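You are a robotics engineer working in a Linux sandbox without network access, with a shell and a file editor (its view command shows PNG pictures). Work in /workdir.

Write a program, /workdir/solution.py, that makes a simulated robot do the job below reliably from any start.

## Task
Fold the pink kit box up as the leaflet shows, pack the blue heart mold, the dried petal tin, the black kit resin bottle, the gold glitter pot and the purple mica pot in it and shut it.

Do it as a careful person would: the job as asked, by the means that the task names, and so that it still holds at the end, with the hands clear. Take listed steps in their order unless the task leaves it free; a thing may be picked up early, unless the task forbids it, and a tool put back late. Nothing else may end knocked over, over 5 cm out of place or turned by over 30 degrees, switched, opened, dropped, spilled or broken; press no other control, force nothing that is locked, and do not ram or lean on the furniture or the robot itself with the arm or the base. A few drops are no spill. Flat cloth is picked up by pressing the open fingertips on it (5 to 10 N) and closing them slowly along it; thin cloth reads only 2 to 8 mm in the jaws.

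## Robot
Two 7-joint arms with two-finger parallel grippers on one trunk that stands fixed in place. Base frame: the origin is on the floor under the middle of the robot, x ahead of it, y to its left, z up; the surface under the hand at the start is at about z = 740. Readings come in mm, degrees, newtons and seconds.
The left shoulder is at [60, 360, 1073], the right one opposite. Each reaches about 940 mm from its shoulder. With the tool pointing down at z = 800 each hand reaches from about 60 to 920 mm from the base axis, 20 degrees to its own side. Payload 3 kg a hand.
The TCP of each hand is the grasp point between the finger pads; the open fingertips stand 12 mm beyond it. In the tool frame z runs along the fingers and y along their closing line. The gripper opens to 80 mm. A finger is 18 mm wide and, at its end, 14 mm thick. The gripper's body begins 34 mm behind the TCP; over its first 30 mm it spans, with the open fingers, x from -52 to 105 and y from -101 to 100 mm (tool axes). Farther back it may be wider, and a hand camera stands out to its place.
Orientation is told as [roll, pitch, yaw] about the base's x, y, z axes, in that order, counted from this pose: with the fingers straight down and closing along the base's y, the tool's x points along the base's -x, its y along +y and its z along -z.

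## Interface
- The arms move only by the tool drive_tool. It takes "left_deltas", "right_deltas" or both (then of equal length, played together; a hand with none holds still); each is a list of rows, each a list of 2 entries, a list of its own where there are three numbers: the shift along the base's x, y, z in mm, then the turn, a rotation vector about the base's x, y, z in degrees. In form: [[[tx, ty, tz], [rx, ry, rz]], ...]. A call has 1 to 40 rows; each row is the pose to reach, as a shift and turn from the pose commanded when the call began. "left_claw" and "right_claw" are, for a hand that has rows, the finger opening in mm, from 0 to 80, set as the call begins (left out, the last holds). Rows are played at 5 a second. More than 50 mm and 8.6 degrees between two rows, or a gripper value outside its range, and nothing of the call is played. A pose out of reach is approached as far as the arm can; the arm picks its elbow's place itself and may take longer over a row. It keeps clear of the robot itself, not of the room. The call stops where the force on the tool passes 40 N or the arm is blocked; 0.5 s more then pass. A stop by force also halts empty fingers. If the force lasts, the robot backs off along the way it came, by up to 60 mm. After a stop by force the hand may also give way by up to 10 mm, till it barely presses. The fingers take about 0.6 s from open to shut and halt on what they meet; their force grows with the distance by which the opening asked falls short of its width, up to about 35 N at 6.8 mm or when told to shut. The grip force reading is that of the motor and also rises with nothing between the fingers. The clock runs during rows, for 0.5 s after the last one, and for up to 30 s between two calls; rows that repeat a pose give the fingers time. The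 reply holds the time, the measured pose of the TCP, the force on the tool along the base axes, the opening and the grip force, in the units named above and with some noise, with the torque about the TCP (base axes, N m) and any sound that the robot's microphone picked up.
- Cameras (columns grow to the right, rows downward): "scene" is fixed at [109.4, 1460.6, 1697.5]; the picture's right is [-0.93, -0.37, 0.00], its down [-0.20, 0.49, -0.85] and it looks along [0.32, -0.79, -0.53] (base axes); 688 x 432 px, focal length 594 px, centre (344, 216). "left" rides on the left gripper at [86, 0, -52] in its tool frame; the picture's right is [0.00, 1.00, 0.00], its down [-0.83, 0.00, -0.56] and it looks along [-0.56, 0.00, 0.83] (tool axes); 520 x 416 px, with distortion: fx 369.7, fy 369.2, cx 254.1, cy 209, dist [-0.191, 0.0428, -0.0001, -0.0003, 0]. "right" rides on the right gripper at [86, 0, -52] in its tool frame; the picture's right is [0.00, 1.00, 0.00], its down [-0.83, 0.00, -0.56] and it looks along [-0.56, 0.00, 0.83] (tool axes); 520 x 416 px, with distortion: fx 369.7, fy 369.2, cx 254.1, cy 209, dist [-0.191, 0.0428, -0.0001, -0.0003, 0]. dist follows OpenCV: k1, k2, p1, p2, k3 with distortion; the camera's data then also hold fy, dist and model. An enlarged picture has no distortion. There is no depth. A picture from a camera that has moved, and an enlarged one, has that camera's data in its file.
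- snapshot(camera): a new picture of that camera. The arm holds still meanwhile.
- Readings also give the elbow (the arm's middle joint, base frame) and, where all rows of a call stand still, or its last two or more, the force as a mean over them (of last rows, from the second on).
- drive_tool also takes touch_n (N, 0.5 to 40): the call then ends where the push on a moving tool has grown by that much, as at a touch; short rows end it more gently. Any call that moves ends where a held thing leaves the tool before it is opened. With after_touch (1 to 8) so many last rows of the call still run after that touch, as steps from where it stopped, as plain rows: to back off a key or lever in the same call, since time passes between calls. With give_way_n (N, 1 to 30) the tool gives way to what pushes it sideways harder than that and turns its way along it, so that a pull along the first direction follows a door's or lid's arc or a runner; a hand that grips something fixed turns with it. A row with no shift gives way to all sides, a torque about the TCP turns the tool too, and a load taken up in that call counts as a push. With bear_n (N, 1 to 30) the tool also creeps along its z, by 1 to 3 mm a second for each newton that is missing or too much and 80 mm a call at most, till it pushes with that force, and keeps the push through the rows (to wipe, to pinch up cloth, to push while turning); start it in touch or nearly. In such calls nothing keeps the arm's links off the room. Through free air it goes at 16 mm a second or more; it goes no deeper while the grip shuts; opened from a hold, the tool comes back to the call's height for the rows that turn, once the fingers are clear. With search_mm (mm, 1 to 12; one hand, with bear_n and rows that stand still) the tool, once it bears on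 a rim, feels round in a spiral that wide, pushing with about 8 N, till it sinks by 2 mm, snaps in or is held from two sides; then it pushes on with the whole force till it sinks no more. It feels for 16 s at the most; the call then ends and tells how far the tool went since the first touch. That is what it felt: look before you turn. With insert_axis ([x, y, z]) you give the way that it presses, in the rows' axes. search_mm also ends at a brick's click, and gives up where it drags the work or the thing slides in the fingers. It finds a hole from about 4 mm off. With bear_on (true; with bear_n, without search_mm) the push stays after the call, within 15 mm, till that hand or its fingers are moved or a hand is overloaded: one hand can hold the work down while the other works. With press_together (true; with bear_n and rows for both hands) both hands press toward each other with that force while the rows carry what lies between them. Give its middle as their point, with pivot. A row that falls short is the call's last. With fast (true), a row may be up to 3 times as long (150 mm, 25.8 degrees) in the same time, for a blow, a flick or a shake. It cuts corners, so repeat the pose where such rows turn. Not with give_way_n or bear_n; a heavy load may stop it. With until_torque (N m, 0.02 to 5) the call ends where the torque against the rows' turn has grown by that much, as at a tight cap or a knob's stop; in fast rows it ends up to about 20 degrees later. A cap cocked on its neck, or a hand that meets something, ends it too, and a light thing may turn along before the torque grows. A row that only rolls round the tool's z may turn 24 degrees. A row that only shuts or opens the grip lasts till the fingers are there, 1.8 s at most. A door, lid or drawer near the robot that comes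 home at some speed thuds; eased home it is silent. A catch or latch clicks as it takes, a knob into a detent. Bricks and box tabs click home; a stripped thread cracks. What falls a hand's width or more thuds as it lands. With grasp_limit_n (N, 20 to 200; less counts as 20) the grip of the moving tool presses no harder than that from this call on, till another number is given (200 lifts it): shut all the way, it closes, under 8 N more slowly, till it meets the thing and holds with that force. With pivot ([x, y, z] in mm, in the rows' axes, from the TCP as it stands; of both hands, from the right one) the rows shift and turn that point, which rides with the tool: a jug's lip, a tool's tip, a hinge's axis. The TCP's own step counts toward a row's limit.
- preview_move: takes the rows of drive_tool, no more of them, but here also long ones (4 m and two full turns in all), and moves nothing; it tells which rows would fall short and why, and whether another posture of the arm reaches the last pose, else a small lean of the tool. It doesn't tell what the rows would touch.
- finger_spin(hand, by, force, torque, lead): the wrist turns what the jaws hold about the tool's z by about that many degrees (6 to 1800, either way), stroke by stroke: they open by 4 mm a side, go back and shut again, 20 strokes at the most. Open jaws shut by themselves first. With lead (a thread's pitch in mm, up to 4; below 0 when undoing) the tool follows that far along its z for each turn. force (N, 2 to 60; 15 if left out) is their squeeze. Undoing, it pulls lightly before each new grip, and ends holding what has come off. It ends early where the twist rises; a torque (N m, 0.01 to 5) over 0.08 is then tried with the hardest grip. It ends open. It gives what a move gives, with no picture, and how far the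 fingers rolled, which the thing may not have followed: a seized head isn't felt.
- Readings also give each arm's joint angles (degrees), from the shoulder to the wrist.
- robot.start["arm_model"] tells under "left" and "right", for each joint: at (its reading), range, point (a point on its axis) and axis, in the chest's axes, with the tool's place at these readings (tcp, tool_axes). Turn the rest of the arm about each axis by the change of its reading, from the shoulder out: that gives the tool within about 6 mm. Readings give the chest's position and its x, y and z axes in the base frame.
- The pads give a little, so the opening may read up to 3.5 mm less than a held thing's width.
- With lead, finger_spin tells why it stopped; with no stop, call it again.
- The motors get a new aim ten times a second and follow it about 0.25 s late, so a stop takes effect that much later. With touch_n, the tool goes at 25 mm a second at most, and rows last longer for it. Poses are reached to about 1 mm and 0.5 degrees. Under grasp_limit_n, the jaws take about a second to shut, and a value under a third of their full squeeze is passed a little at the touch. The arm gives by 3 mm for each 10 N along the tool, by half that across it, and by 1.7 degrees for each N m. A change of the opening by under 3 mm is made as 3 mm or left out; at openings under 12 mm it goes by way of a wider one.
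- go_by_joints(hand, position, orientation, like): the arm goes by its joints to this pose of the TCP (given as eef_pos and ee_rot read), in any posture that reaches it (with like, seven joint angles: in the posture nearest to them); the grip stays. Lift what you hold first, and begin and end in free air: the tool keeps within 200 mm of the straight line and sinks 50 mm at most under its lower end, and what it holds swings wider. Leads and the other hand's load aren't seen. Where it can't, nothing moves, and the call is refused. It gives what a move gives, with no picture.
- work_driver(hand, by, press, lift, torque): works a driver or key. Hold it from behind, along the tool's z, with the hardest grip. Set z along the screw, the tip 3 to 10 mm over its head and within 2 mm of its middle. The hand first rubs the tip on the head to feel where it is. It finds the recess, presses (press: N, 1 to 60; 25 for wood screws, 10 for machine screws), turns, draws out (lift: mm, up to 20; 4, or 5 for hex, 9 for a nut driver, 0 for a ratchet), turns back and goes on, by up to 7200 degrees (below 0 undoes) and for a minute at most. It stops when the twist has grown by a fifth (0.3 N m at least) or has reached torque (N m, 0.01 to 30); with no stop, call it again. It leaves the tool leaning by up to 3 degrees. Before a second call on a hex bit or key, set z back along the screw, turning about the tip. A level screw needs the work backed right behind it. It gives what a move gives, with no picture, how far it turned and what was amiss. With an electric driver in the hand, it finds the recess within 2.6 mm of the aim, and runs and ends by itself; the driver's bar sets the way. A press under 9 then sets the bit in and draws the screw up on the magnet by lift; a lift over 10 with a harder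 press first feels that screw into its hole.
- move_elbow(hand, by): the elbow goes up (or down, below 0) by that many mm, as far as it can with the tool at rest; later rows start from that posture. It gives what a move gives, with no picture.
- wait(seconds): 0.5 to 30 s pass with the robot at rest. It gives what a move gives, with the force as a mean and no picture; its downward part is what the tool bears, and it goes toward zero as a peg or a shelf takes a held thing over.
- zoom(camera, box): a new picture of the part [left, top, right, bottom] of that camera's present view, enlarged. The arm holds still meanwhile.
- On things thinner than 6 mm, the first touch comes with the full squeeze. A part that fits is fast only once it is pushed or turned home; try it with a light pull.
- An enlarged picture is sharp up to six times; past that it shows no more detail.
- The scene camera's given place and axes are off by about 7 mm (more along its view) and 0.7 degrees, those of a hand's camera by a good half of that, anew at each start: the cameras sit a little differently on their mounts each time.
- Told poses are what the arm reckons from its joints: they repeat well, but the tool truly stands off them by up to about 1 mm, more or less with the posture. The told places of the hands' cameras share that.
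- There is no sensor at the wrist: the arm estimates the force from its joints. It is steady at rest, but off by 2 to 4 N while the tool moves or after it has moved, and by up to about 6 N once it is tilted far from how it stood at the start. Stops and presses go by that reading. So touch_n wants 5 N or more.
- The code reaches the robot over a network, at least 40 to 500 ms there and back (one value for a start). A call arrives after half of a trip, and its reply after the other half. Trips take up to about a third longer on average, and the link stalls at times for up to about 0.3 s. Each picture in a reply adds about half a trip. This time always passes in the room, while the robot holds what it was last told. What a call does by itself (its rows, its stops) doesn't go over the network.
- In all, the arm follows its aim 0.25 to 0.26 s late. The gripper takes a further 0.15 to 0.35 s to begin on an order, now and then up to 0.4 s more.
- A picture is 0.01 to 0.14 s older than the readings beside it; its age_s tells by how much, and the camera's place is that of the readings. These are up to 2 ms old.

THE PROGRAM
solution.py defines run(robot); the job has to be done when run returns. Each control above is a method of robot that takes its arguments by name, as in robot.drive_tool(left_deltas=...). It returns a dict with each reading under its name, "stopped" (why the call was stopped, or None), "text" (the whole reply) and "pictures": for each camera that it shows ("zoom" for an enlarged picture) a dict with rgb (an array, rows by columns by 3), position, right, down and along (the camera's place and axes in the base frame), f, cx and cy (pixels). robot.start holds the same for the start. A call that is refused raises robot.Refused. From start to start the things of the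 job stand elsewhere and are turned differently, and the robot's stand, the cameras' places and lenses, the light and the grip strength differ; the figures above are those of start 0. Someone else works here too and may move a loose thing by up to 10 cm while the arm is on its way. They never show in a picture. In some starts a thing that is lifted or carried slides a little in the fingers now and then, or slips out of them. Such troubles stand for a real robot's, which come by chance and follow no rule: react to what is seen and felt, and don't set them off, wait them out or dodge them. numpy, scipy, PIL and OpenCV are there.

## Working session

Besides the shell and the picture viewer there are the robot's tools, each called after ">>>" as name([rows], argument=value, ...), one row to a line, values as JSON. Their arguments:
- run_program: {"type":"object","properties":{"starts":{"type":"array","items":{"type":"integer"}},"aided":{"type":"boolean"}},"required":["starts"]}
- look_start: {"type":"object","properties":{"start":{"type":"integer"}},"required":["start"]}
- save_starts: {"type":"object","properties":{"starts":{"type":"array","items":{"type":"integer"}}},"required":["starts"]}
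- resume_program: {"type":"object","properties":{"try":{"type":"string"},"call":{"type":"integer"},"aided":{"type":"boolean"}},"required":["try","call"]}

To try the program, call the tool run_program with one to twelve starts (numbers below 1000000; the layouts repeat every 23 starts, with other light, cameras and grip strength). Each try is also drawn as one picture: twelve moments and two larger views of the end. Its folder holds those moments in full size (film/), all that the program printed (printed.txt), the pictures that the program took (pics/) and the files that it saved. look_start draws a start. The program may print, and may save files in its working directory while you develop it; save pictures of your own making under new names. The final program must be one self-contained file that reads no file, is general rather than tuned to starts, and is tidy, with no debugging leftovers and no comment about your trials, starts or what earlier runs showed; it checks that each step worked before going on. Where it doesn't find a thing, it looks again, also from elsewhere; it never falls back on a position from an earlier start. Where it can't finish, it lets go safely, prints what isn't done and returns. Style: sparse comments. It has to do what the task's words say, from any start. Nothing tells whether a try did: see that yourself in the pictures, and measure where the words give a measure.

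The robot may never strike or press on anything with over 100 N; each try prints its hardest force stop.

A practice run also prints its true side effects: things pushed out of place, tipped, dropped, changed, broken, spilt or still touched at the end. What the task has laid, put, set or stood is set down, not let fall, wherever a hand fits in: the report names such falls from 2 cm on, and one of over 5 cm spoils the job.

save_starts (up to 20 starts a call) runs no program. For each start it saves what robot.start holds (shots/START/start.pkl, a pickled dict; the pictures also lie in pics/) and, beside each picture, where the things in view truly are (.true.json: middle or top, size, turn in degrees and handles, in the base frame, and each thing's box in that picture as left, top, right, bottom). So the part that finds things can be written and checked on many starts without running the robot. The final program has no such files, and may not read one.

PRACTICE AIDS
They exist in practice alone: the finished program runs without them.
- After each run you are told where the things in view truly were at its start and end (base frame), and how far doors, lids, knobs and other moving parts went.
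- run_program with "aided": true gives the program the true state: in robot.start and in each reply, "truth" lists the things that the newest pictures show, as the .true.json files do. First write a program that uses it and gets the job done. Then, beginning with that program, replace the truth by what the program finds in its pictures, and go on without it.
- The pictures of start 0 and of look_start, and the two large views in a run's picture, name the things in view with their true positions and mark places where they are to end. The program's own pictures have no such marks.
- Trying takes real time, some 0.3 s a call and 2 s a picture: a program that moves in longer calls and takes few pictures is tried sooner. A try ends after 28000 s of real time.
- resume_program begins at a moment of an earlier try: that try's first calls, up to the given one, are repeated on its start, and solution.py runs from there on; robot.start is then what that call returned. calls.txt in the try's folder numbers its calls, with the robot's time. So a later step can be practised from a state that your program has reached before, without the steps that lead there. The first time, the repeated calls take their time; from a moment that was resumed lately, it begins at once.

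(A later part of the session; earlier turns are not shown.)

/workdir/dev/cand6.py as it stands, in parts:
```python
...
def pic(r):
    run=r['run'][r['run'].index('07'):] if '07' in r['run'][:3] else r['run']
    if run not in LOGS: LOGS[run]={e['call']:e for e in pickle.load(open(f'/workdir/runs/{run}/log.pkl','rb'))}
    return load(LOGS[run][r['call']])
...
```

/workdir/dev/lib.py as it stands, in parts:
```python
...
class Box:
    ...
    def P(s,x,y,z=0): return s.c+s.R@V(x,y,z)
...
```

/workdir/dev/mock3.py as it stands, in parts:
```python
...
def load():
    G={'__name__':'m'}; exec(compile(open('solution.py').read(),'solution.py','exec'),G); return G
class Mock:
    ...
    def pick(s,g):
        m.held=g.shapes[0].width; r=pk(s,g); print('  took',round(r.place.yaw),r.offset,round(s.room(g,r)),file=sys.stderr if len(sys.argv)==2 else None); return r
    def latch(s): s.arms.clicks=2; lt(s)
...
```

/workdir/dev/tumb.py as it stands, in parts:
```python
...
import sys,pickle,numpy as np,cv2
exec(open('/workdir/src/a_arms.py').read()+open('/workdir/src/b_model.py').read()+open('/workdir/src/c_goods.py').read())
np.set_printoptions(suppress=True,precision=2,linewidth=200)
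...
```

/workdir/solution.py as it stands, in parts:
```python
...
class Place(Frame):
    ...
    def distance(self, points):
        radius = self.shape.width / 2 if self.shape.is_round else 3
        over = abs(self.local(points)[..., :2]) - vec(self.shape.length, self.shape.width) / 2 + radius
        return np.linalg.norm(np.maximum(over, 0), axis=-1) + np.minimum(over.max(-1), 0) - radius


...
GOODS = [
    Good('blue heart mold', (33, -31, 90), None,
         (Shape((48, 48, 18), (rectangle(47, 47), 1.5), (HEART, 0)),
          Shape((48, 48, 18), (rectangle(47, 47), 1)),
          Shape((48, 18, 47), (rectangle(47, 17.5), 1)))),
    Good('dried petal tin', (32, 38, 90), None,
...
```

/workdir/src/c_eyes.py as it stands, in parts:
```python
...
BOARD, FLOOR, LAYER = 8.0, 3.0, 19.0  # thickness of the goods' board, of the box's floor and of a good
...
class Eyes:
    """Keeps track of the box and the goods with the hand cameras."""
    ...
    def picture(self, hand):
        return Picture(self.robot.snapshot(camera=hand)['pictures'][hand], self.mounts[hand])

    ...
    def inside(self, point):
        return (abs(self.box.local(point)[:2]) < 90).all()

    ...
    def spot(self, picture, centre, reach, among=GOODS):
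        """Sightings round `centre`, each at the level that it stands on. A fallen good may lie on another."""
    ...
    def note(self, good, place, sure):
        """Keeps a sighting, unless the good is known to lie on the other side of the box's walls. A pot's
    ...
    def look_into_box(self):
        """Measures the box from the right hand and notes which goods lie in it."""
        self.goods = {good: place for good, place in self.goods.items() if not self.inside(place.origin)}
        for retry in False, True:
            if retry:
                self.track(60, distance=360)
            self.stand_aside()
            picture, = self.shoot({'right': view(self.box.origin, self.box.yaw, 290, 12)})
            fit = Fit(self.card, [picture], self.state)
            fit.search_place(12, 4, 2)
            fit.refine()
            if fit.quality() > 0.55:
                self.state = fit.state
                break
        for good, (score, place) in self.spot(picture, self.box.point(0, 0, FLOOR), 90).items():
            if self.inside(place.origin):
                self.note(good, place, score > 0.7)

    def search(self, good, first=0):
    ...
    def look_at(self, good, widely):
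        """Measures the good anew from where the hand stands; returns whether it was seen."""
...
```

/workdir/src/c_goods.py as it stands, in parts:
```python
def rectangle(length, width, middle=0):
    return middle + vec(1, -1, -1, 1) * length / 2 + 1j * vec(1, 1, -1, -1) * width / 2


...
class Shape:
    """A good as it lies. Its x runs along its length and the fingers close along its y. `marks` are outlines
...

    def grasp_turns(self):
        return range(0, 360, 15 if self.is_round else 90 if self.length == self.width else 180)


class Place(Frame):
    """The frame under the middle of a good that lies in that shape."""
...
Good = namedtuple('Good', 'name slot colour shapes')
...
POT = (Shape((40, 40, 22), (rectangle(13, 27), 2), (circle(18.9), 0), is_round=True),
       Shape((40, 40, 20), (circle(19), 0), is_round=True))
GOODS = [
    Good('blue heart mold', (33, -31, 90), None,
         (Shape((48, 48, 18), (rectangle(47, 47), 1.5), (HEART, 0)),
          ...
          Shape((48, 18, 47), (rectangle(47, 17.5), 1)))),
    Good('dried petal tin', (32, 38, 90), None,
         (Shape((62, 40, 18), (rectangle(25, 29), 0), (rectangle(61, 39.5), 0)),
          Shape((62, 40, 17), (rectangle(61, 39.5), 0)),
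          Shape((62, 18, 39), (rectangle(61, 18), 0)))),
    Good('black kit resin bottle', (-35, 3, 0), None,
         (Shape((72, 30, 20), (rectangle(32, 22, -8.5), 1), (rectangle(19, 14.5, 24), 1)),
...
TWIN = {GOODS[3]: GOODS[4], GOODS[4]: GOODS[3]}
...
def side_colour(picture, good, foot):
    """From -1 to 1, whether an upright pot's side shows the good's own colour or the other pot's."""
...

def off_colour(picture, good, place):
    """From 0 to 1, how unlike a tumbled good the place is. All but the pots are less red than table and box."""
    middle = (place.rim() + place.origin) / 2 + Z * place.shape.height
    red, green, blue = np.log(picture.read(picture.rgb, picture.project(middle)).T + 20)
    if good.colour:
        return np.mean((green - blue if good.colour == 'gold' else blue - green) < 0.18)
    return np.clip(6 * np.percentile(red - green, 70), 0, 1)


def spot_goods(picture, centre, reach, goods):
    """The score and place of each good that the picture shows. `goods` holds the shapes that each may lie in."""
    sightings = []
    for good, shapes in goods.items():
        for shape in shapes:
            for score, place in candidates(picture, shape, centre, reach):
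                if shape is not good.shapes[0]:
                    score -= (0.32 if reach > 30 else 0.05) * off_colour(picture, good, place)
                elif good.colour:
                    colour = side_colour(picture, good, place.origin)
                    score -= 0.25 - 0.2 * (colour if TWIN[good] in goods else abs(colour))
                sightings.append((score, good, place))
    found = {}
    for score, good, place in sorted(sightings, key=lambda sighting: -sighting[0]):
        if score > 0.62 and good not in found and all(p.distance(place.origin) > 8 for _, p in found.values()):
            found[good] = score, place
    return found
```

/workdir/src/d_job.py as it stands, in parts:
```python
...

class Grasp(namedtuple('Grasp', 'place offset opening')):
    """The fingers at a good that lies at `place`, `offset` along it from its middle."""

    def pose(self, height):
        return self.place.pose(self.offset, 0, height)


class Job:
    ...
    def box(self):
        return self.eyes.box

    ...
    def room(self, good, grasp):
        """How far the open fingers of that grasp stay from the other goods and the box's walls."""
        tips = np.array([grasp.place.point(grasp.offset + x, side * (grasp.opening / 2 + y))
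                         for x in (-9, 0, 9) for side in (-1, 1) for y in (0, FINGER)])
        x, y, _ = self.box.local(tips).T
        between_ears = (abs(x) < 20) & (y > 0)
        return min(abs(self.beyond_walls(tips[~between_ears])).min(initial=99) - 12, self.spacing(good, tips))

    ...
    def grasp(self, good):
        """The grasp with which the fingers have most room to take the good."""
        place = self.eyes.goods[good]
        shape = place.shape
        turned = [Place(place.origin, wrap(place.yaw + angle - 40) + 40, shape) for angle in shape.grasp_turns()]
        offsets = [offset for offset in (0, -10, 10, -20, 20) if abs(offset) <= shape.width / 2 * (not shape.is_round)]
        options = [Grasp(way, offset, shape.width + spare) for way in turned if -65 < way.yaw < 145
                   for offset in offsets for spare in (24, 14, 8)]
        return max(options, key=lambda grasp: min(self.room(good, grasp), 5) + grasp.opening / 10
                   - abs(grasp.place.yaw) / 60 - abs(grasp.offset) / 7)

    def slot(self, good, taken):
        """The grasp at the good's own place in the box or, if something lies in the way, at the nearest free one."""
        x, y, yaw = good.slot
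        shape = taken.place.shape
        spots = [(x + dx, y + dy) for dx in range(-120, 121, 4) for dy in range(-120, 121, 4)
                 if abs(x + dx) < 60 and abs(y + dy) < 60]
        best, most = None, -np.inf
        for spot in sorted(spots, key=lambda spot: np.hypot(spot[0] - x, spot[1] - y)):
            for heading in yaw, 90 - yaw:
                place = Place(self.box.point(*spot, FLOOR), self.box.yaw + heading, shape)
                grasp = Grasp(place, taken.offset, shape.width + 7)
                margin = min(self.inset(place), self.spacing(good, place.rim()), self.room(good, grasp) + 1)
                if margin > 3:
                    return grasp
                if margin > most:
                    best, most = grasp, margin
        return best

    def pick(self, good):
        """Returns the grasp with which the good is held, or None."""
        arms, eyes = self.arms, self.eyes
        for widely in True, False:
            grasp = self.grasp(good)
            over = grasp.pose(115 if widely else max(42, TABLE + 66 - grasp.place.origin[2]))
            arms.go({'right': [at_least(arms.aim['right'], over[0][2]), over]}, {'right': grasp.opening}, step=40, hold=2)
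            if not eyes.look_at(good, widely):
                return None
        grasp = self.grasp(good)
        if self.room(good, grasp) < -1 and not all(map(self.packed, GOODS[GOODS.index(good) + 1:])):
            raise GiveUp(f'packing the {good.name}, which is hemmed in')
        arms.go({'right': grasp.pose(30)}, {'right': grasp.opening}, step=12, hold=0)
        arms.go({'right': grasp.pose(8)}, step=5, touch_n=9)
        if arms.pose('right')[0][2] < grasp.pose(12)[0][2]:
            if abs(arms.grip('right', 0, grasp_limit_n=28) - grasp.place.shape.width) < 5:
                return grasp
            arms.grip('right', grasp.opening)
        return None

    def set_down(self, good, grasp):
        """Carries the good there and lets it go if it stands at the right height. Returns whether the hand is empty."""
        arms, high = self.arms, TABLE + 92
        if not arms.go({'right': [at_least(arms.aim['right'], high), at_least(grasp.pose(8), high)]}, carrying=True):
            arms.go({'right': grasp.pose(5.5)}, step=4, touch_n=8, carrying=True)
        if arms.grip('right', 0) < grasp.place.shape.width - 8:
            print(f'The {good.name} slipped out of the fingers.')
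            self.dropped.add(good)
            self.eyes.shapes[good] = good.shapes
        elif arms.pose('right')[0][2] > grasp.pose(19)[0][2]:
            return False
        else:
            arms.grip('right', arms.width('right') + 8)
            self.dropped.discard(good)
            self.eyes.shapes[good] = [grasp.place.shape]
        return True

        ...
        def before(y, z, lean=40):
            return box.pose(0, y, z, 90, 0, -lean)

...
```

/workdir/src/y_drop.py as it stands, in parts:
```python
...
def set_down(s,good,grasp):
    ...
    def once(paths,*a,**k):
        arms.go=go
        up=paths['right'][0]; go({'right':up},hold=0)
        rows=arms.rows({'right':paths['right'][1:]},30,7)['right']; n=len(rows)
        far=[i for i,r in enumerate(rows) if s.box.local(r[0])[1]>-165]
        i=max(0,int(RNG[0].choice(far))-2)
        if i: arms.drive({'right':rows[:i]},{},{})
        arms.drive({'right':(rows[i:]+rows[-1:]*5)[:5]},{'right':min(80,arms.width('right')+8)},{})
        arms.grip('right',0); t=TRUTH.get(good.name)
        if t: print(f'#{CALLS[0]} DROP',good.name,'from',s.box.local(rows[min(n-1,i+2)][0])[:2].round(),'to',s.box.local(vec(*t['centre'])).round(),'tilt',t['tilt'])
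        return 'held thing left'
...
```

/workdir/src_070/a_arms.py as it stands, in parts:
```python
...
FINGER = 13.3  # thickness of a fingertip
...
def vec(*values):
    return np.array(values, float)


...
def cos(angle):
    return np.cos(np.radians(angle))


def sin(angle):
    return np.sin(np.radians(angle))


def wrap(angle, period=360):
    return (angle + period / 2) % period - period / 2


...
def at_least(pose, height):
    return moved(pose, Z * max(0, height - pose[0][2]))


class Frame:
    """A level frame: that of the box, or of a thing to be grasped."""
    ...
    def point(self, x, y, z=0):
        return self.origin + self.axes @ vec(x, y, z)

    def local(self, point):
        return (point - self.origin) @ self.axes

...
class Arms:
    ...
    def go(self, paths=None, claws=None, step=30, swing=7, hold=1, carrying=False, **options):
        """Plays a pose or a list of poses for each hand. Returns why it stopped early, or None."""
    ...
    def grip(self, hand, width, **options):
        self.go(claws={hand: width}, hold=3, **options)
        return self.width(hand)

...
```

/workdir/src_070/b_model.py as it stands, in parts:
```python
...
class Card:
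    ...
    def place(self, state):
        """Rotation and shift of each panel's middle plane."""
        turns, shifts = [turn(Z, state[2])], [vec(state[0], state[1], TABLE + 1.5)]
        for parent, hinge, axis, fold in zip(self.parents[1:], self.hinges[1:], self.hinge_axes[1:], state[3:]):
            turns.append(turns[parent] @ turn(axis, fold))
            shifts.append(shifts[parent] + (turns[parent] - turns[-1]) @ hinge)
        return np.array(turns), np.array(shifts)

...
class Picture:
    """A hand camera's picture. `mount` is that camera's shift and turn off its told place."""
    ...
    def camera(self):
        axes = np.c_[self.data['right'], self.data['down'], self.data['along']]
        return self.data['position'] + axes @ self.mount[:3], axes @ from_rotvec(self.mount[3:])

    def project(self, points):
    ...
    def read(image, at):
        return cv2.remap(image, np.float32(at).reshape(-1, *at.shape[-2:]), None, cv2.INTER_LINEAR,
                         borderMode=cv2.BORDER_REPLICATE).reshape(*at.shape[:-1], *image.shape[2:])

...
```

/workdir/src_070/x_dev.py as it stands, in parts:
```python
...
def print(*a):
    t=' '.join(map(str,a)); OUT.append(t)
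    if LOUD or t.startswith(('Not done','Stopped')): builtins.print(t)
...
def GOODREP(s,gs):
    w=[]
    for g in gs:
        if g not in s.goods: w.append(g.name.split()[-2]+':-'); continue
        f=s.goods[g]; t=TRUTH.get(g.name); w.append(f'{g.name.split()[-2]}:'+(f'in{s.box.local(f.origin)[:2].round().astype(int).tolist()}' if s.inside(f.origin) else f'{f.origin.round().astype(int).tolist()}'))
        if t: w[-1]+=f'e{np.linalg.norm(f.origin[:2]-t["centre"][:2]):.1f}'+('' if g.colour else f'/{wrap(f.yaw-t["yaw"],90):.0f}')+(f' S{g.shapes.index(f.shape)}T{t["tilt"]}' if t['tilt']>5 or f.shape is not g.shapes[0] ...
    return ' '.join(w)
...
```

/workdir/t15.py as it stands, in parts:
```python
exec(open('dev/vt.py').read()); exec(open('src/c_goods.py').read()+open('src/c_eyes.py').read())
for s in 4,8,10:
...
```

```bash
cd /workdir; cp -r src src_071; python3 - <<'EOF'
def sub(path, old, new):
    s=open(path).read(); assert s.count(old)==1,(path,old,s.count(old)); open(path,'w').write(s.replace(old,new))
p='src/c_goods.py'
sub(p,'''
    def grasp_turns(self):
        return range(0, 360, 15 if self.is_round else 90 if self.length == self.width else 180)
''','')
sub(p,"Shape((62, 40, 17), (rectangle(61, 39.5), 0)),","Shape((62, 40, 18), (rectangle(57, 35), 0)),")
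sub(p,"Shape((62, 18, 39), (rectangle(61, 18), 0)))),","Shape((62, 18, 39), (rectangle(58, 16), 1)))),")
sub(p,"Good('blue heart mold', (33, -31, 90), None,","Good('blue heart mold', (33, -31, 90), 'blue',")
sub(p,"Good('dried petal tin', (32, 38, 90), None,","Good('dried petal tin', (32, 38, 90), 'silver',")
sub(p,"Good('black kit resin bottle', (-35, 3, 0), None,","Good('black kit resin bottle', (-35, 3, 0), 'black',")
s=open(p).read()
a=s.index('def off_colour'); b=s.index('def spot_goods')
s=s[:a]+'''def off_colour(picture, good, place):
    """The share of the place's top that is not of the good's colour. Table and box are redder than the goods."""
    shape = place.shape
    top = [place.point(x * shape.length, y * shape.width, shape.height)
           for x in np.linspace(-0.35, 0.35, 5) for y in (-0.25, 0, 0.25)]
    red, green, blue = np.log(picture.read(picture.rgb, picture.project(np.array(top))).T + 20)
    redness = red - (green + blue) / 2
    fits = {'blue': (redness < 0.03) & (green > 4.75), 'silver': (redness < 0.14) & (green > 4.6),
            'black': redness < 0.14, 'gold': green - blue > 0.18, 'purple': blue - green > 0.18}
    return 1 - fits[good.colour].mean()


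'''+s[b:]
open(p,'w').write(s)
sub(p,'''                if shape is not good.shapes[0]:
                    score -= (0.32 if reach > 30 else 0.05) * off_colour(picture, good, place)
                elif good.colour:
                    colour = side_colour(picture, good, place.origin)
                    score -= 0.25 - 0.2 * (colour if TWIN[good] in goods else abs(colour))
''','''                if shape is POT[0]:
                    colour = side_colour(picture, good, place.origin)
                    score -= 0.25 - 0.2 * (colour if TWIN[good] in goods else abs(colour))
                elif len(shapes) > 1 or good.colour == 'black':
                    score -= (0.35 if reach > 30 else 0.1) * off_colour(picture, good, place)
''')
p='src/d_job.py'
sub(p,'''class Grasp(namedtuple('Grasp', 'place offset opening')):
    """The fingers at a good that lies at `place`, `offset` along it from its middle."""

    def pose(self, height):
        return self.place.pose(self.offset, 0, height)
''','''class Grasp(namedtuple('Grasp', 'place twist offset spare')):
    """The fingers at a good that lies at `place`: turned by `twist` against it, `offset` aside of its middle
    and `spare` wider than it."""

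    @property
    def frame(self):
        return Frame(self.place.point(self.offset * cos(self.twist), self.offset * sin(self.twist)),
                     self.place.yaw + self.twist)

    @property
    def width(self):
        return self.place.shape.length if self.twist % 180 else self.place.shape.width

    @property
    def opening(self):
        return min(80, self.width + self.spare)

    def pose(self, height):
        return self.frame.pose(0, 0, height)
''')
sub(p,'''        tips = np.array([grasp.place.point(grasp.offset + x, side * (grasp.opening / 2 + y))
                         for x in (-9, 0, 9) for side in (-1, 1) for y in (0, FINGER)])
''','''        frame = grasp.frame
        tips = np.array([frame.point(x, side * (grasp.opening / 2 + y))
                         for x in (-9, 0, 9) for side in (-1, 1) for y in (0, FINGER)])
''')
sub(p,'''        turned = [Place(place.origin, wrap(place.yaw + angle - 40) + 40, shape) for angle in shape.grasp_turns()]
        offsets = [offset for offset in (0, -10, 10, -20, 20) if abs(offset) <= shape.width / 2 * (not shape.is_round)]
        options = [Grasp(way, offset, shape.width + spare) for way in turned if -65 < way.yaw < 145
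                   for offset in offsets for spare in (24, 14, 8)]
        return max(options, key=lambda grasp: min(self.room(good, grasp), 5) + grasp.opening / 10
                   - abs(grasp.place.yaw) / 60 - abs(grasp.offset) / 7)
''','''        twists = [t for t in range(-540, 540, 15 if shape.is_round else 90) if -65 < place.yaw + t < 145]
        offsets = [offset for offset in (0, -10, 10, -20, 20) if abs(offset) <= shape.width / 2 * (not shape.is_round)]
        options = [Grasp(place, twist, offset, spare) for twist in twists for offset in offsets for spare in (24, 14, 8)]
        return max(options, key=lambda grasp: min(self.room(good, grasp), 5) + grasp.spare / 10
                   - abs(grasp.frame.yaw) / 60 - abs(grasp.offset) / 7 - 5 * (grasp.width > shape.width))
''')
sub(p,'''        shape = taken.place.shape
        spots''','''        spots''')
sub(p,'''                place = Place(self.box.point(*spot, FLOOR), self.box.yaw + heading, shape)
                grasp = Grasp(place, taken.offset, shape.width + 7)
''','''                place = Place(self.box.point(*spot, FLOOR), self.box.yaw + heading - taken.twist, taken.place.shape)
                grasp = taken._replace(place=place, spare=7)
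''')
sub(p,'''            grasp = self.grasp(good)
            over = grasp.pose(115''','''            grasp = self.grasp(good)
            over = grasp.pose(115''')
sub(p,'''            if not eyes.look_at(good, widely):
                return None
''','''            if not eyes.look_at(good, widely):
                # From here the walls may hide a fallen good, so the last sighting stands.
                if good not in self.dropped or widely and not eyes.inside(grasp.place.origin):
                    return None
                eyes.goods[good] = grasp.place
''')
sub(p,'''        arms.go({'right': grasp.pose(30)}, {'right': grasp.opening}, step=12, hold=0)
        arms.go({'right': grasp.pose(8)}, step=5, touch_n=9)
''','''        arms.go({'right': at_least(grasp.pose(8), arms.aim['right'][0][2])}, {'right': grasp.opening})
        arms.go({'right': grasp.pose(8)}, step=5, touch_n=9)
''')
sub(p,"grasp_limit_n=28) - grasp.place.shape.width) < 5:","grasp_limit_n=28) - grasp.width) < 5:")
sub(p,"< grasp.place.shape.width - 8:","< grasp.width - 8:")
sub('dev/mock3.py',"round(r.place.yaw),r.offset","round(r.frame.yaw),r.twist,r.offset")
EOF
bash mk.sh a_arms.py b_model.py c_goods.py c_eyes.py d_job.py x_dev.py; sed -i "s/('' if g.colour else f'/('' if g in TWIN else f'/" src/x_dev.py; grep -n "wrap(" src/[a-d]*.py | grep -v c_truth; python3 dev/mock3.py 3 2>&1 | cut -c1-200 | head -12; sed -n '/def pick/,/def against_box/p' src/d_job.py
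```

```text
src/a_arms.py:49:def wrap(angle, period=360):
  took 4 0 0 20
blue heart mold [ 33. -31.   3.] 90
  took 12 0 0 28
dried petal tin [32. 38.  3.] 90
  took 13 0 0 63
black kit resin bottle [-35.   3.   3.] 0
  took 4 -15 0 34
gold glitter pot [-36.  48.   3.] 105
  took 1 0 0 67
purple mica pot [-36. -42.   3.] 90
3 rows 2186 []
   reach:181<raise_side:893<fold_side:1254 ['wall c61@14/18 p80 r508 x446']
    def pick(self, good):
        """Returns the grasp with which the good is held, or None."""
        arms, eyes = self.arms, self.eyes
        for widely in True, False:
            grasp = self.grasp(good)
            over = grasp.pose(115 if widely else max(42, TABLE + 66 - grasp.place.origin[2]))
            arms.go({'right': [at_least(arms.aim['right'], over[0][2]), over]}, {'right': grasp.opening}, step=40, hold=2)
            if not eyes.look_at(good, widely):
                # From here the walls may hide a fallen good, so the last sighting stands.
                if good not in self.dropped or widely and not eyes.inside(grasp.place.origin):
                    return None
                eyes.goods[good] = grasp.place
        grasp = self.grasp(good)
        if self.room(good, grasp) < -1 and not all(map(self.packed, GOODS[GOODS.index(good) + 1:])):
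            raise GiveUp(f'packing the {good.name}, which is hemmed in')
        arms.go({'right': at_least(grasp.pose(8), arms.aim['right'][0][2])}, {'right': grasp.opening})
        arms.go({'right': grasp.pose(8)}, step=5, touch_n=9)
        if arms.pose('right')[0][2] < grasp.pose(12)[0][2]:
            if abs(arms.grip('right', 0, grasp_limit_n=28) - grasp.width) < 5:
                return grasp
            arms.grip('right', grasp.opening)
        return None

    def set_down(self, good, grasp):
        """Carries the good there and lets it go if it stands at the right height. Returns whether the hand is empty."""
        arms, high = self.arms, TABLE + 92
        if not arms.go({'right': [at_least(arms.aim['right'], high), at_least(grasp.pose(8), high)]}, carrying=True):
            arms.go({'right': grasp.pose(5.5)}, step=4, touch_n=8, carrying=True)
        if arms.grip('right', 0) < grasp.width - 8:
            print(f'The {good.name} slipped out of the fingers.')
            self.dropped.add(good)
            self.eyes.shapes[good] = good.shapes
        elif arms.pose('right')[0][2] > grasp.pose(19)[0][2]:
            return False
        else:
            arms.grip('right', arms.width('right') + 8)
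            self.dropped.discard(good)
            self.eyes.shapes[good] = [grasp.place.shape]
        return True

    def against_box(self, place):
```

```bash
cd /workdir; python3 - <<'EOF'
def sub(path, old, new):
    s=open(path).read(); assert s.count(old)==1,(path,old,s.count(old)); open(path,'w').write(s.replace(old,new))
sub('src/a_arms.py','''def wrap(angle, period=360):
    return (angle + period / 2) % period - period / 2


''','')
sub('src/x_dev.py','''KEYS={''','''def wrap(angle, period=360): return (angle + period / 2) % period - period / 2
KEYS={''')
p='src/c_eyes.py'
sub(p,'''        self.goods = {good: place for good, place in self.goods.items() if not self.inside(place.origin)}
''','''        before = {good: self.goods.pop(good) for good in list(self.goods) if self.inside(self.goods[good].origin)}
''')
sub(p,'''        for good, (score, place) in self.spot(picture, self.box.point(0, 0, FLOOR), 90).items():
            if self.inside(place.origin):
                self.note(good, place, score > 0.7)
''','''        seen = self.spot(picture, self.box.point(0, 0, FLOOR), 90)
        swapped = any(before[pot].distance(seen[twin][1].origin) < -8
                      for pot, twin in TWIN.items() if pot in before and twin in seen)
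        for good, (score, place) in seen.items():
            if self.inside(place.origin):
                self.note(TWIN.get(good, good) if swapped else good, place, score > 0.7)
''')
sub('src/d_job.py','''            self.eyes.shapes[good] = [grasp.place.shape]
''','''            self.eyes.goods[good], self.eyes.shapes[good] = grasp.place, [grasp.place.shape]
''')
EOF
bash mk.sh a_arms.py b_model.py c_goods.py c_eyes.py d_job.py x_dev.py; python3 dev/mock3.py 3 2>&1 | cut -c1-200 | sed -n 9,12p
cat > dev/replay_into.py <<'EOF'
"""spot() of the present solution on logged pictures: RUN:CALL:goodindex"""
import sys,pickle,types
G={'__name__':'m'}; exec(compile(open('/workdir/solution.py').read(),'s','exec'),G); globals().update({k:v for k,v in G.items() if k not in('print','__name__')})
for a in sys.argv[1:]:
    run,call,gi=a.split(':'); e=[e for e in pickle.load(open(f'/workdir/runs/{run}/log.pkl','rb')) if e['call']==int(call)][0]
    p=dict(e['pic']); p['rgb']=cv2.imdecode(p['rgb'],1); P=Picture(p,e['mount']); E=Eyes(None,None); E.state=e['state']; g=GOODS[int(gi)]; E.shapes[g]=g.shapes
    eye,ax=P.camera(); w=e['where']; t=e['truth'][g.name]
    c,r=(E.box.point(0,0,3),90) if 'into' in w else (eye+ax[:,2]*(748-eye[2])/ax[2,2],200) if 'search' in w else (vec(*t['centre'][:2],743),120 if eye[2]>893 else 24)
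    s=E.spot(P,c,r).get(g)
    print(a,w[:12],t['centre'],t['tilt'],s and (round(float(s[0]),2),s[1].origin.round(),g.shapes.index(s[1].shape)))
EOF
python3 dev/replay_into.py 071_start116:248:1 071_start123:217:1 071_start123:238:1 071_start123:238:2 071_start124:261:2 071_start124:267:2 071_start124:274:2 071_start126:247:2 071_start127:243:2 071_start127:257:2 071_start127:272:2 071_start127:274:2 071_start127:277:2 071_start120:275:2
```

```text
  took 1 0 0 67
purple mica pot [-36. -42.   3.] 90
3 rows 2186 []
   reach:177<raise_side:892<fold_side:1253 ['wall c61@14/18 p80 r508 x446']
071_start116:248:1 look_into_bo [636.0, 160.0, 752.0] 180 (0.82, array([635., 161., 743.]), 1)
071_start123:217:1 look_into_bo [661.0, 101.0, 774.0] 90 None
071_start123:238:1 look_into_bo [645.0, 142.0, 774.0] 90 None
071_start123:238:2 look_into_bo [772.0, -105.0, 758.0] 0 None
071_start124:261:2 look_into_bo [749.0, -72.0, 758.0] 0 None
071_start124:267:2 search:785<p [749.0, -72.0, 758.0] 0 None
071_start124:274:2 look_into_bo [749.0, -72.0, 758.0] 0 None
071_start126:247:2 look_into_bo [771.0, -103.0, 758.0] 0 None
071_start127:243:2 search:785<p [669.0, -44.0, 760.0] 102 None
071_start127:257:2 search:785<p [669.0, -44.0, 760.0] 102 (0.74, array([668., -44., 748.]), 2)
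071_start127:272:2 look_at:796< [669.0, -44.0, 760.0] 102 None
071_start127:274:2 look_at:796< [669.0, -44.0, 760.0] 102 None
071_start127:277:2 look_into_bo [669.0, -44.0, 760.0] 102 None
071_start120:275:2 search:785<p [643.0, 61.0, 789.0] 64 None
```

```bash
cd /workdir; python3 - <<'EOF'
def sub(path, old, new):
    s=open(path).read(); assert s.count(old)==1,(path,old,s.count(old)); open(path,'w').write(s.replace(old,new))
sub('src/d_job.py','''            if abs(arms.grip('right', 0, grasp_limit_n=28) - grasp.width) < 5:
                return grasp
''','''            width = arms.grip('right', 0, grasp_limit_n=28)
            for shape in grasp.place.shape, *eyes.shapes[good]:
                held = grasp._replace(place=Place(grasp.place.origin, grasp.place.yaw, shape))
                if abs(width - held.width) < 5:
                    return held
''')
sub('src/y_drop.py',"if s.box.local(r[0])[1]>-165]","if i>0] or [0]")
EOF
bash mk.sh a_arms.py b_model.py c_goods.py c_eyes.py d_job.py x_dev.py; python3 dev/mock3.py 3 2>&1 | cut -c1-200 | sed -n 9,11p
bash mk.sh a_arms.py b_model.py c_goods.py c_eyes.py d_job.py x_dev.py y_drop.py
```

```text
  took 1 0 0 67
purple mica pot [-36. -42.   3.] 90
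3 rows 2186 []
```

>>> run_program(starts=[128,129,130,131,132,133,134,138,139,140,141,142], aided=true)

```text
start 128: the program ran to its end; ended at 1138 s after 464 calls; force stops 2, the hardest at 40 N; side effects: kit resin was dropped, not set down; black kit resin bottle was let fall 6 cm into its place; picture: runs/072_start128/film.png
truly, at the start (base frame, mm): pink kit box middle [593.0, 173.0, 741.0], turned 4.0 degrees; blue heart mold middle [779.0, -196.0, 757.0], turned -93.0 degrees; pink kit box inside top [593.0, 175.0, 743.0], turned 4.0 degrees; dried petal tin middle [649.0, -200.0, 757.0], turned -85.0 degrees; black kit resin bottle middle [772.0, -111.0, 758.0], turned -84.0 degrees; gold glitter pot middle [682.0, -114.0, 759.0], turned -78.0 degrees; purple mica pot middle [597.0, -123.0, 759.0], turned -96.0 degrees; pink kit box left side middle [476.0, 164.0, 741.0], turned to -0.0 degrees (shut 90.0, open 0.0); pink kit box left front ear middle [484.0, 52.0, 741.0], turned to -0.0 degrees (shut 90.0, open 0.0); pink kit box front wall middle [602.0, 60.0, 741.0], turned to -0.0 degrees (shut 90.0, open 0.0); pink kit box left back ear middle [467.0, 276.0, 741.0], turned to 0.0 degrees (shut 90.0, open 0.0); pink kit box back wall middle [585.0, 286.0, 741.0], turned to -0.0 degrees (shut 90.0, open 0.0); pink kit box wall top middle [605.0, 30.0, 741.0], turned to -0.0 degrees (shut 90.0, open 0.0); pink kit box inner wall middle [607.0, 1.0, 741.0], turned to -0.0 degrees (shut 90.0, open 0.0); pink kit box right side middle [711.0, 182.0, 741.0], turned to 0.0 degrees (shut 90.0, open 0.0); pink kit box right front ear middle [720.0, 70.0, 741.0], turned to -0.0 degrees (shut 90.0, open 0.0)
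truly, at the end (base frame, mm): pink kit box middle [593.0, 124.0, 741.0], turned -9.0 degrees; pink kit box wall top middle [580.0, 42.0, 795.0], turned to 82.5 degrees (shut 90.0, open 0.0); pink kit box lid flap middle [582.0, 51.0, 796.0], turned to 92.0 degrees (shut 90.0, open 0.0); pink kit box front wall middle [580.0, 39.0, 768.0], turned to 89.5 degrees (shut 90.0, open 0.0); pink kit box inner wall middle [581.0, 46.0, 769.0], turned to 96.7 degrees (shut 90.0, open 0.0); pink kit box back wall middle [607.0, 211.0, 768.0], turned to 87.0 degrees (shut 90.0, open 0.0); pink kit box left lid wing middle [510.0, 140.0, 786.0], turned to 95.2 degrees (shut 90.0, open 0.0); pink kit box left back ear middle [545.0, 217.0, 768.0], turned to 89.4 degrees (shut 90.0, open 0.0); pink kit box lid middle [595.0, 133.0, 806.0], turned to 84.8 degrees (shut 90.0, open 0.0); pink kit box left side middle [503.0, 139.0, 768.0], turned to 89.1 degrees (shut 90.0, open 0.0); pink kit box right lid wing middle [677.0, 113.0, 786.0], turned to 96.2 degrees (shut 90.0, open 0.0); pink kit box right side middle [684.0, 110.0, 768.0], turned to 89.1 degrees (shut 90.0, open 0.0); kit goods board middle [688.0, -156.0, 744.0], turned -88.0 degrees
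truly, parts that move: pink kit box left side turns from 90 (shut) to 0 (open) degrees: -0 at the start, -0 to 159.5 on the way, 89.1 at the end; pink kit box left front ear turns from 90 (shut) to 0 (open) degrees: -0 at the start, -73.6 to 157.9 on the way, 89.6 at the end; pink kit box front wall turns from 90 (shut) to 0 (open) degrees: -0 at the start, -0.2 to 90.6 on the way, 89.5 at the end; pink kit box left back ear turns from 90 (shut) to 0 (open) degrees: 0 at the start, -73.6 to 172 on the way, 89.4 at the end; pink kit box back wall turns from 90 (shut) to 0 (open) degrees: -0 at the start, -1.2 to 90.5 on the way, 87 at the end; pink kit box wall top turns from 90 (shut) to 0 (open) degrees: -0 at the start, -0 to 87.8 on the way, 82.5 at the end; pink kit box inner wall turns from 90 (shut) to 0 (open) degrees: -0 at the start, -0 to 123.9 on the way, 96.7 at the end; pink kit box right side turns from 90 (shut) to 0 (open) degrees: 0 at the start, 0 to 159.3 on the way, 89.1 at the end
Stopped while latching the inner wall: stopped in row 1 (right hand): the force on the tool passed its limit at 40 N (the readings are from after the stop); the commanded pose is now the measured one
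Stopped while shutting the lid: stopped in row 14 (left hand): the force on the tool passed its limit at 40 N (the readings are from after the stop); the commanded pose is now the measured one
Not done: packing the black kit resin bottle
Not done: shutting the lid, and all that follows it

start 129: the program ran to its end; ended at 783 s after 326 calls; force stops 0; side effects: none; picture: runs/072_start129/film.png
truly, at the start (base frame, mm): pink kit box middle [649.0, 187.0, 741.0], turned 24.0 degrees; blue heart mold middle [779.0, -207.0, 757.0], turned -107.0 degrees; pink kit box inside top [648.0, 189.0, 743.0], turned 24.0 degrees; dried petal tin middle [652.0, -180.0, 757.0], turned -99.0 degrees; black kit resin bottle middle [792.0, -123.0, 758.0], turned -98.0 degrees; gold glitter pot middle [704.0, -104.0, 759.0], turned -92.0 degrees; purple mica pot middle [620.0, -92.0, 759.0], turned -110.0 degrees; pink kit box left side middle [541.0, 138.0, 741.0], turned to 0.0 degrees (shut 90.0, open 0.0); pink kit box left back ear middle [495.0, 241.0, 741.0], turned to 0.0 degrees (shut 90.0, open 0.0); pink kit box back wall middle [602.0, 290.0, 741.0], turned to -0.0 degrees (shut 90.0, open 0.0); pink kit box left front ear middle [588.0, 36.0, 741.0], turned to -0.0 degrees (shut 90.0, open 0.0); kit goods board middle [700.0, -146.0, 744.0], turned -102.0 degrees; pink kit box left lid wing middle [458.0, 347.0, 741.0], turned to 0.0 degrees (shut 90.0, open 0.0); pink kit box front wall middle [696.0, 84.0, 741.0], turned to -0.0 degrees (shut 90.0, open 0.0); pink kit box lid middle [557.0, 389.0, 741.0], turned to -0.0 degrees (shut 90.0, open 0.0); pink kit box wall top middle [708.0, 57.0, 741.0], turned to -0.0 degrees (shut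 90.0, open 0.0)
truly, at the end (base frame, mm): pink kit box middle [589.0, 126.0, 741.0], turned -9.0 degrees; pink kit box wall top middle [577.0, 43.0, 794.0], turned to 93.6 degrees (shut 90.0, open 0.0); pink kit box front wall middle [576.0, 40.0, 768.0], turned to 89.5 degrees (shut 90.0, open 0.0); pink kit box inner wall middle [577.0, 47.0, 768.0], turned to 85.6 degrees (shut 90.0, open 0.0); pink kit box lid flap middle [578.0, 51.0, 769.0], turned to 86.2 degrees (shut 90.0, open 0.0); pink kit box back wall middle [602.0, 212.0, 768.0], turned to 87.7 degrees (shut 90.0, open 0.0); pink kit box left lid wing middle [505.0, 142.0, 772.0], turned to 94.5 degrees (shut 90.0, open 0.0); pink kit box left side middle [499.0, 139.0, 768.0], turned to 89.6 degrees (shut 90.0, open 0.0); pink kit box lid middle [590.0, 133.0, 793.0], turned to 93.5 degrees (shut 90.0, open 0.0); pink kit box right side middle [680.0, 112.0, 768.0], turned to 89.6 degrees (shut 90.0, open 0.0); kit goods board middle [700.0, -146.0, 744.0], turned -102.0 degrees
truly, parts that move: pink kit box left side turns from 90 (shut) to 0 (open) degrees: 0 at the start, 0 to 159.1 on the way, 89.6 at the end; pink kit box left back ear turns from 90 (shut) to 0 (open) degrees: 0 at the start, -72.2 to 172 on the way, 89.5 at the end; pink kit box back wall turns from 90 (shut) to 0 (open) degrees: -0 at the start, -0.4 to 90.5 on the way, 87.7 at the end; pink kit box left front ear turns from 90 (shut) to 0 (open) degrees: -0 at the start, -72.3 to 156.7 on the way, 89.6 at the end; pink kit box left lid wing turns from 90 (shut) to 0 (open) degrees: 0 at the start, 0 to 172 on the way, 94.5 at the end; pink kit box front wall turns from 90 (shut) to 0 (open) degrees: -0 at the start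, -0 to 90.5 on the way, 89.5 at the end; pink kit box lid turns from 90 (shut) to 0 (open) degrees: -0 at the start, -1.1 to 93.5 on the way, 93.5 at the end; pink kit box wall top turns from 90 (shut) to 0 (open) degrees: -0 at the start, -0 to 134.3 on the way, 93.6 at the end

start 130: the program ran to its end; ended at 795 s after 337 calls; force stops 1, the hardest at 40 N; side effects: none; picture: runs/072_start130/film.png
truly, at the start (base frame, mm): pink kit box middle [708.0, 176.0, 741.0], turned 5.0 degrees; blue heart mold middle [757.0, -206.0, 757.0], turned -105.0 degrees; pink kit box inside top [708.0, 178.0, 743.0], turned 5.0 degrees; dried petal tin middle [628.0, -184.0, 757.0], turned -97.0 degrees; black kit resin bottle middle [766.0, -121.0, 758.0], turned -96.0 degrees; gold glitter pot middle [677.0, -106.0, 759.0], turned -90.0 degrees; purple mica pot middle [592.0, -98.0, 759.0], turned -108.0 degrees; pink kit box left side middle [590.0, 165.0, 741.0], turned to 0.0 degrees (shut 90.0, open 0.0); pink kit box left front ear middle [601.0, 53.0, 741.0], turned to -0.0 degrees (shut 90.0, open 0.0); pink kit box left back ear middle [580.0, 277.0, 741.0], turned to 0.0 degrees (shut 90.0, open 0.0); kit goods board middle [675.0, -148.0, 744.0], turned -100.0 degrees; pink kit box front wall middle [718.0, 63.0, 741.0], turned to -0.0 degrees (shut 90.0, open 0.0); pink kit box back wall middle [697.0, 289.0, 741.0], turned to -0.0 degrees (shut 90.0, open 0.0); pink kit box wall top middle [721.0, 33.0, 741.0], turned to -0.0 degrees (shut 90.0, open 0.0); pink kit box left lid wing middle [579.0, 389.0, 741.0], turned to 0.0 degrees (shut 90.0, open 0.0); pink kit box inner wall middle [724.0, 4.0, 741.0], turned to -0.0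 degrees (shut 90.0, open 0.0)
truly, at the end (base frame, mm): pink kit box middle [588.0, 128.0, 741.0], turned -9.0 degrees; pink kit box wall top middle [575.0, 46.0, 794.0], turned to 92.6 degrees (shut 90.0, open 0.0); pink kit box front wall middle [575.0, 43.0, 768.0], turned to 89.5 degrees (shut 90.0, open 0.0); pink kit box lid flap middle [576.0, 54.0, 772.0], turned to 87.1 degrees (shut 90.0, open 0.0); pink kit box inner wall middle [576.0, 50.0, 768.0], turned to 86.7 degrees (shut 90.0, open 0.0); pink kit box back wall middle [601.0, 215.0, 768.0], turned to 87.6 degrees (shut 90.0, open 0.0); pink kit box left lid wing middle [504.0, 145.0, 773.0], turned to 95.0 degrees (shut 90.0, open 0.0); pink kit box lid middle [589.0, 135.0, 794.0], turned to 92.7 degrees (shut 90.0, open 0.0); pink kit box left side middle [497.0, 142.0, 768.0], turned to 89.5 degrees (shut 90.0, open 0.0); pink kit box right side middle [678.0, 115.0, 768.0], turned to 89.5 degrees (shut 90.0, open 0.0); kit goods board middle [675.0, -148.0, 744.0], turned -100.0 degrees
truly, parts that move: pink kit box left side turns from 90 (shut) to 0 (open) degrees: 0 at the start, 0 to 159.5 on the way, 89.5 at the end; pink kit box left front ear turns from 90 (shut) to 0 (open) degrees: -0 at the start, -73.1 to 157.4 on the way, 89.6 at the end; pink kit box left back ear turns from 90 (shut) to 0 (open) degrees: 0 at the start, -73 to 172 on the way, 89.5 at the end; pink kit box front wall turns from 90 (shut) to 0 (open) degrees: -0 at the start, -0 to 90.5 on the way, 89.5 at the end; pink kit box back wall turns from 90 (shut) to 0 (open) degrees: -0 at the start, -0.3 to 90.5 on the way, 87.6 at the end; pink kit box wall top turns from 90 (shut) to 0 (open) degrees: -0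 at the start, -0 to 133.4 on the way, 92.6 at the end; pink kit box left lid wing turns from 90 (shut) to 0 (open) degrees: 0 at the start, 0 to 172 on the way, 95 at the end; pink kit box inner wall turns from 90 (shut) to 0 (open) degrees: -0 at the start, -0.3 to 97.7 on the way, 86.7 at the end
Stopped while folding a wing: stopped in row 3 (left hand): the force on the tool passed its limit at 40 N (the readings are from after the stop); the commanded pose is now the measured one

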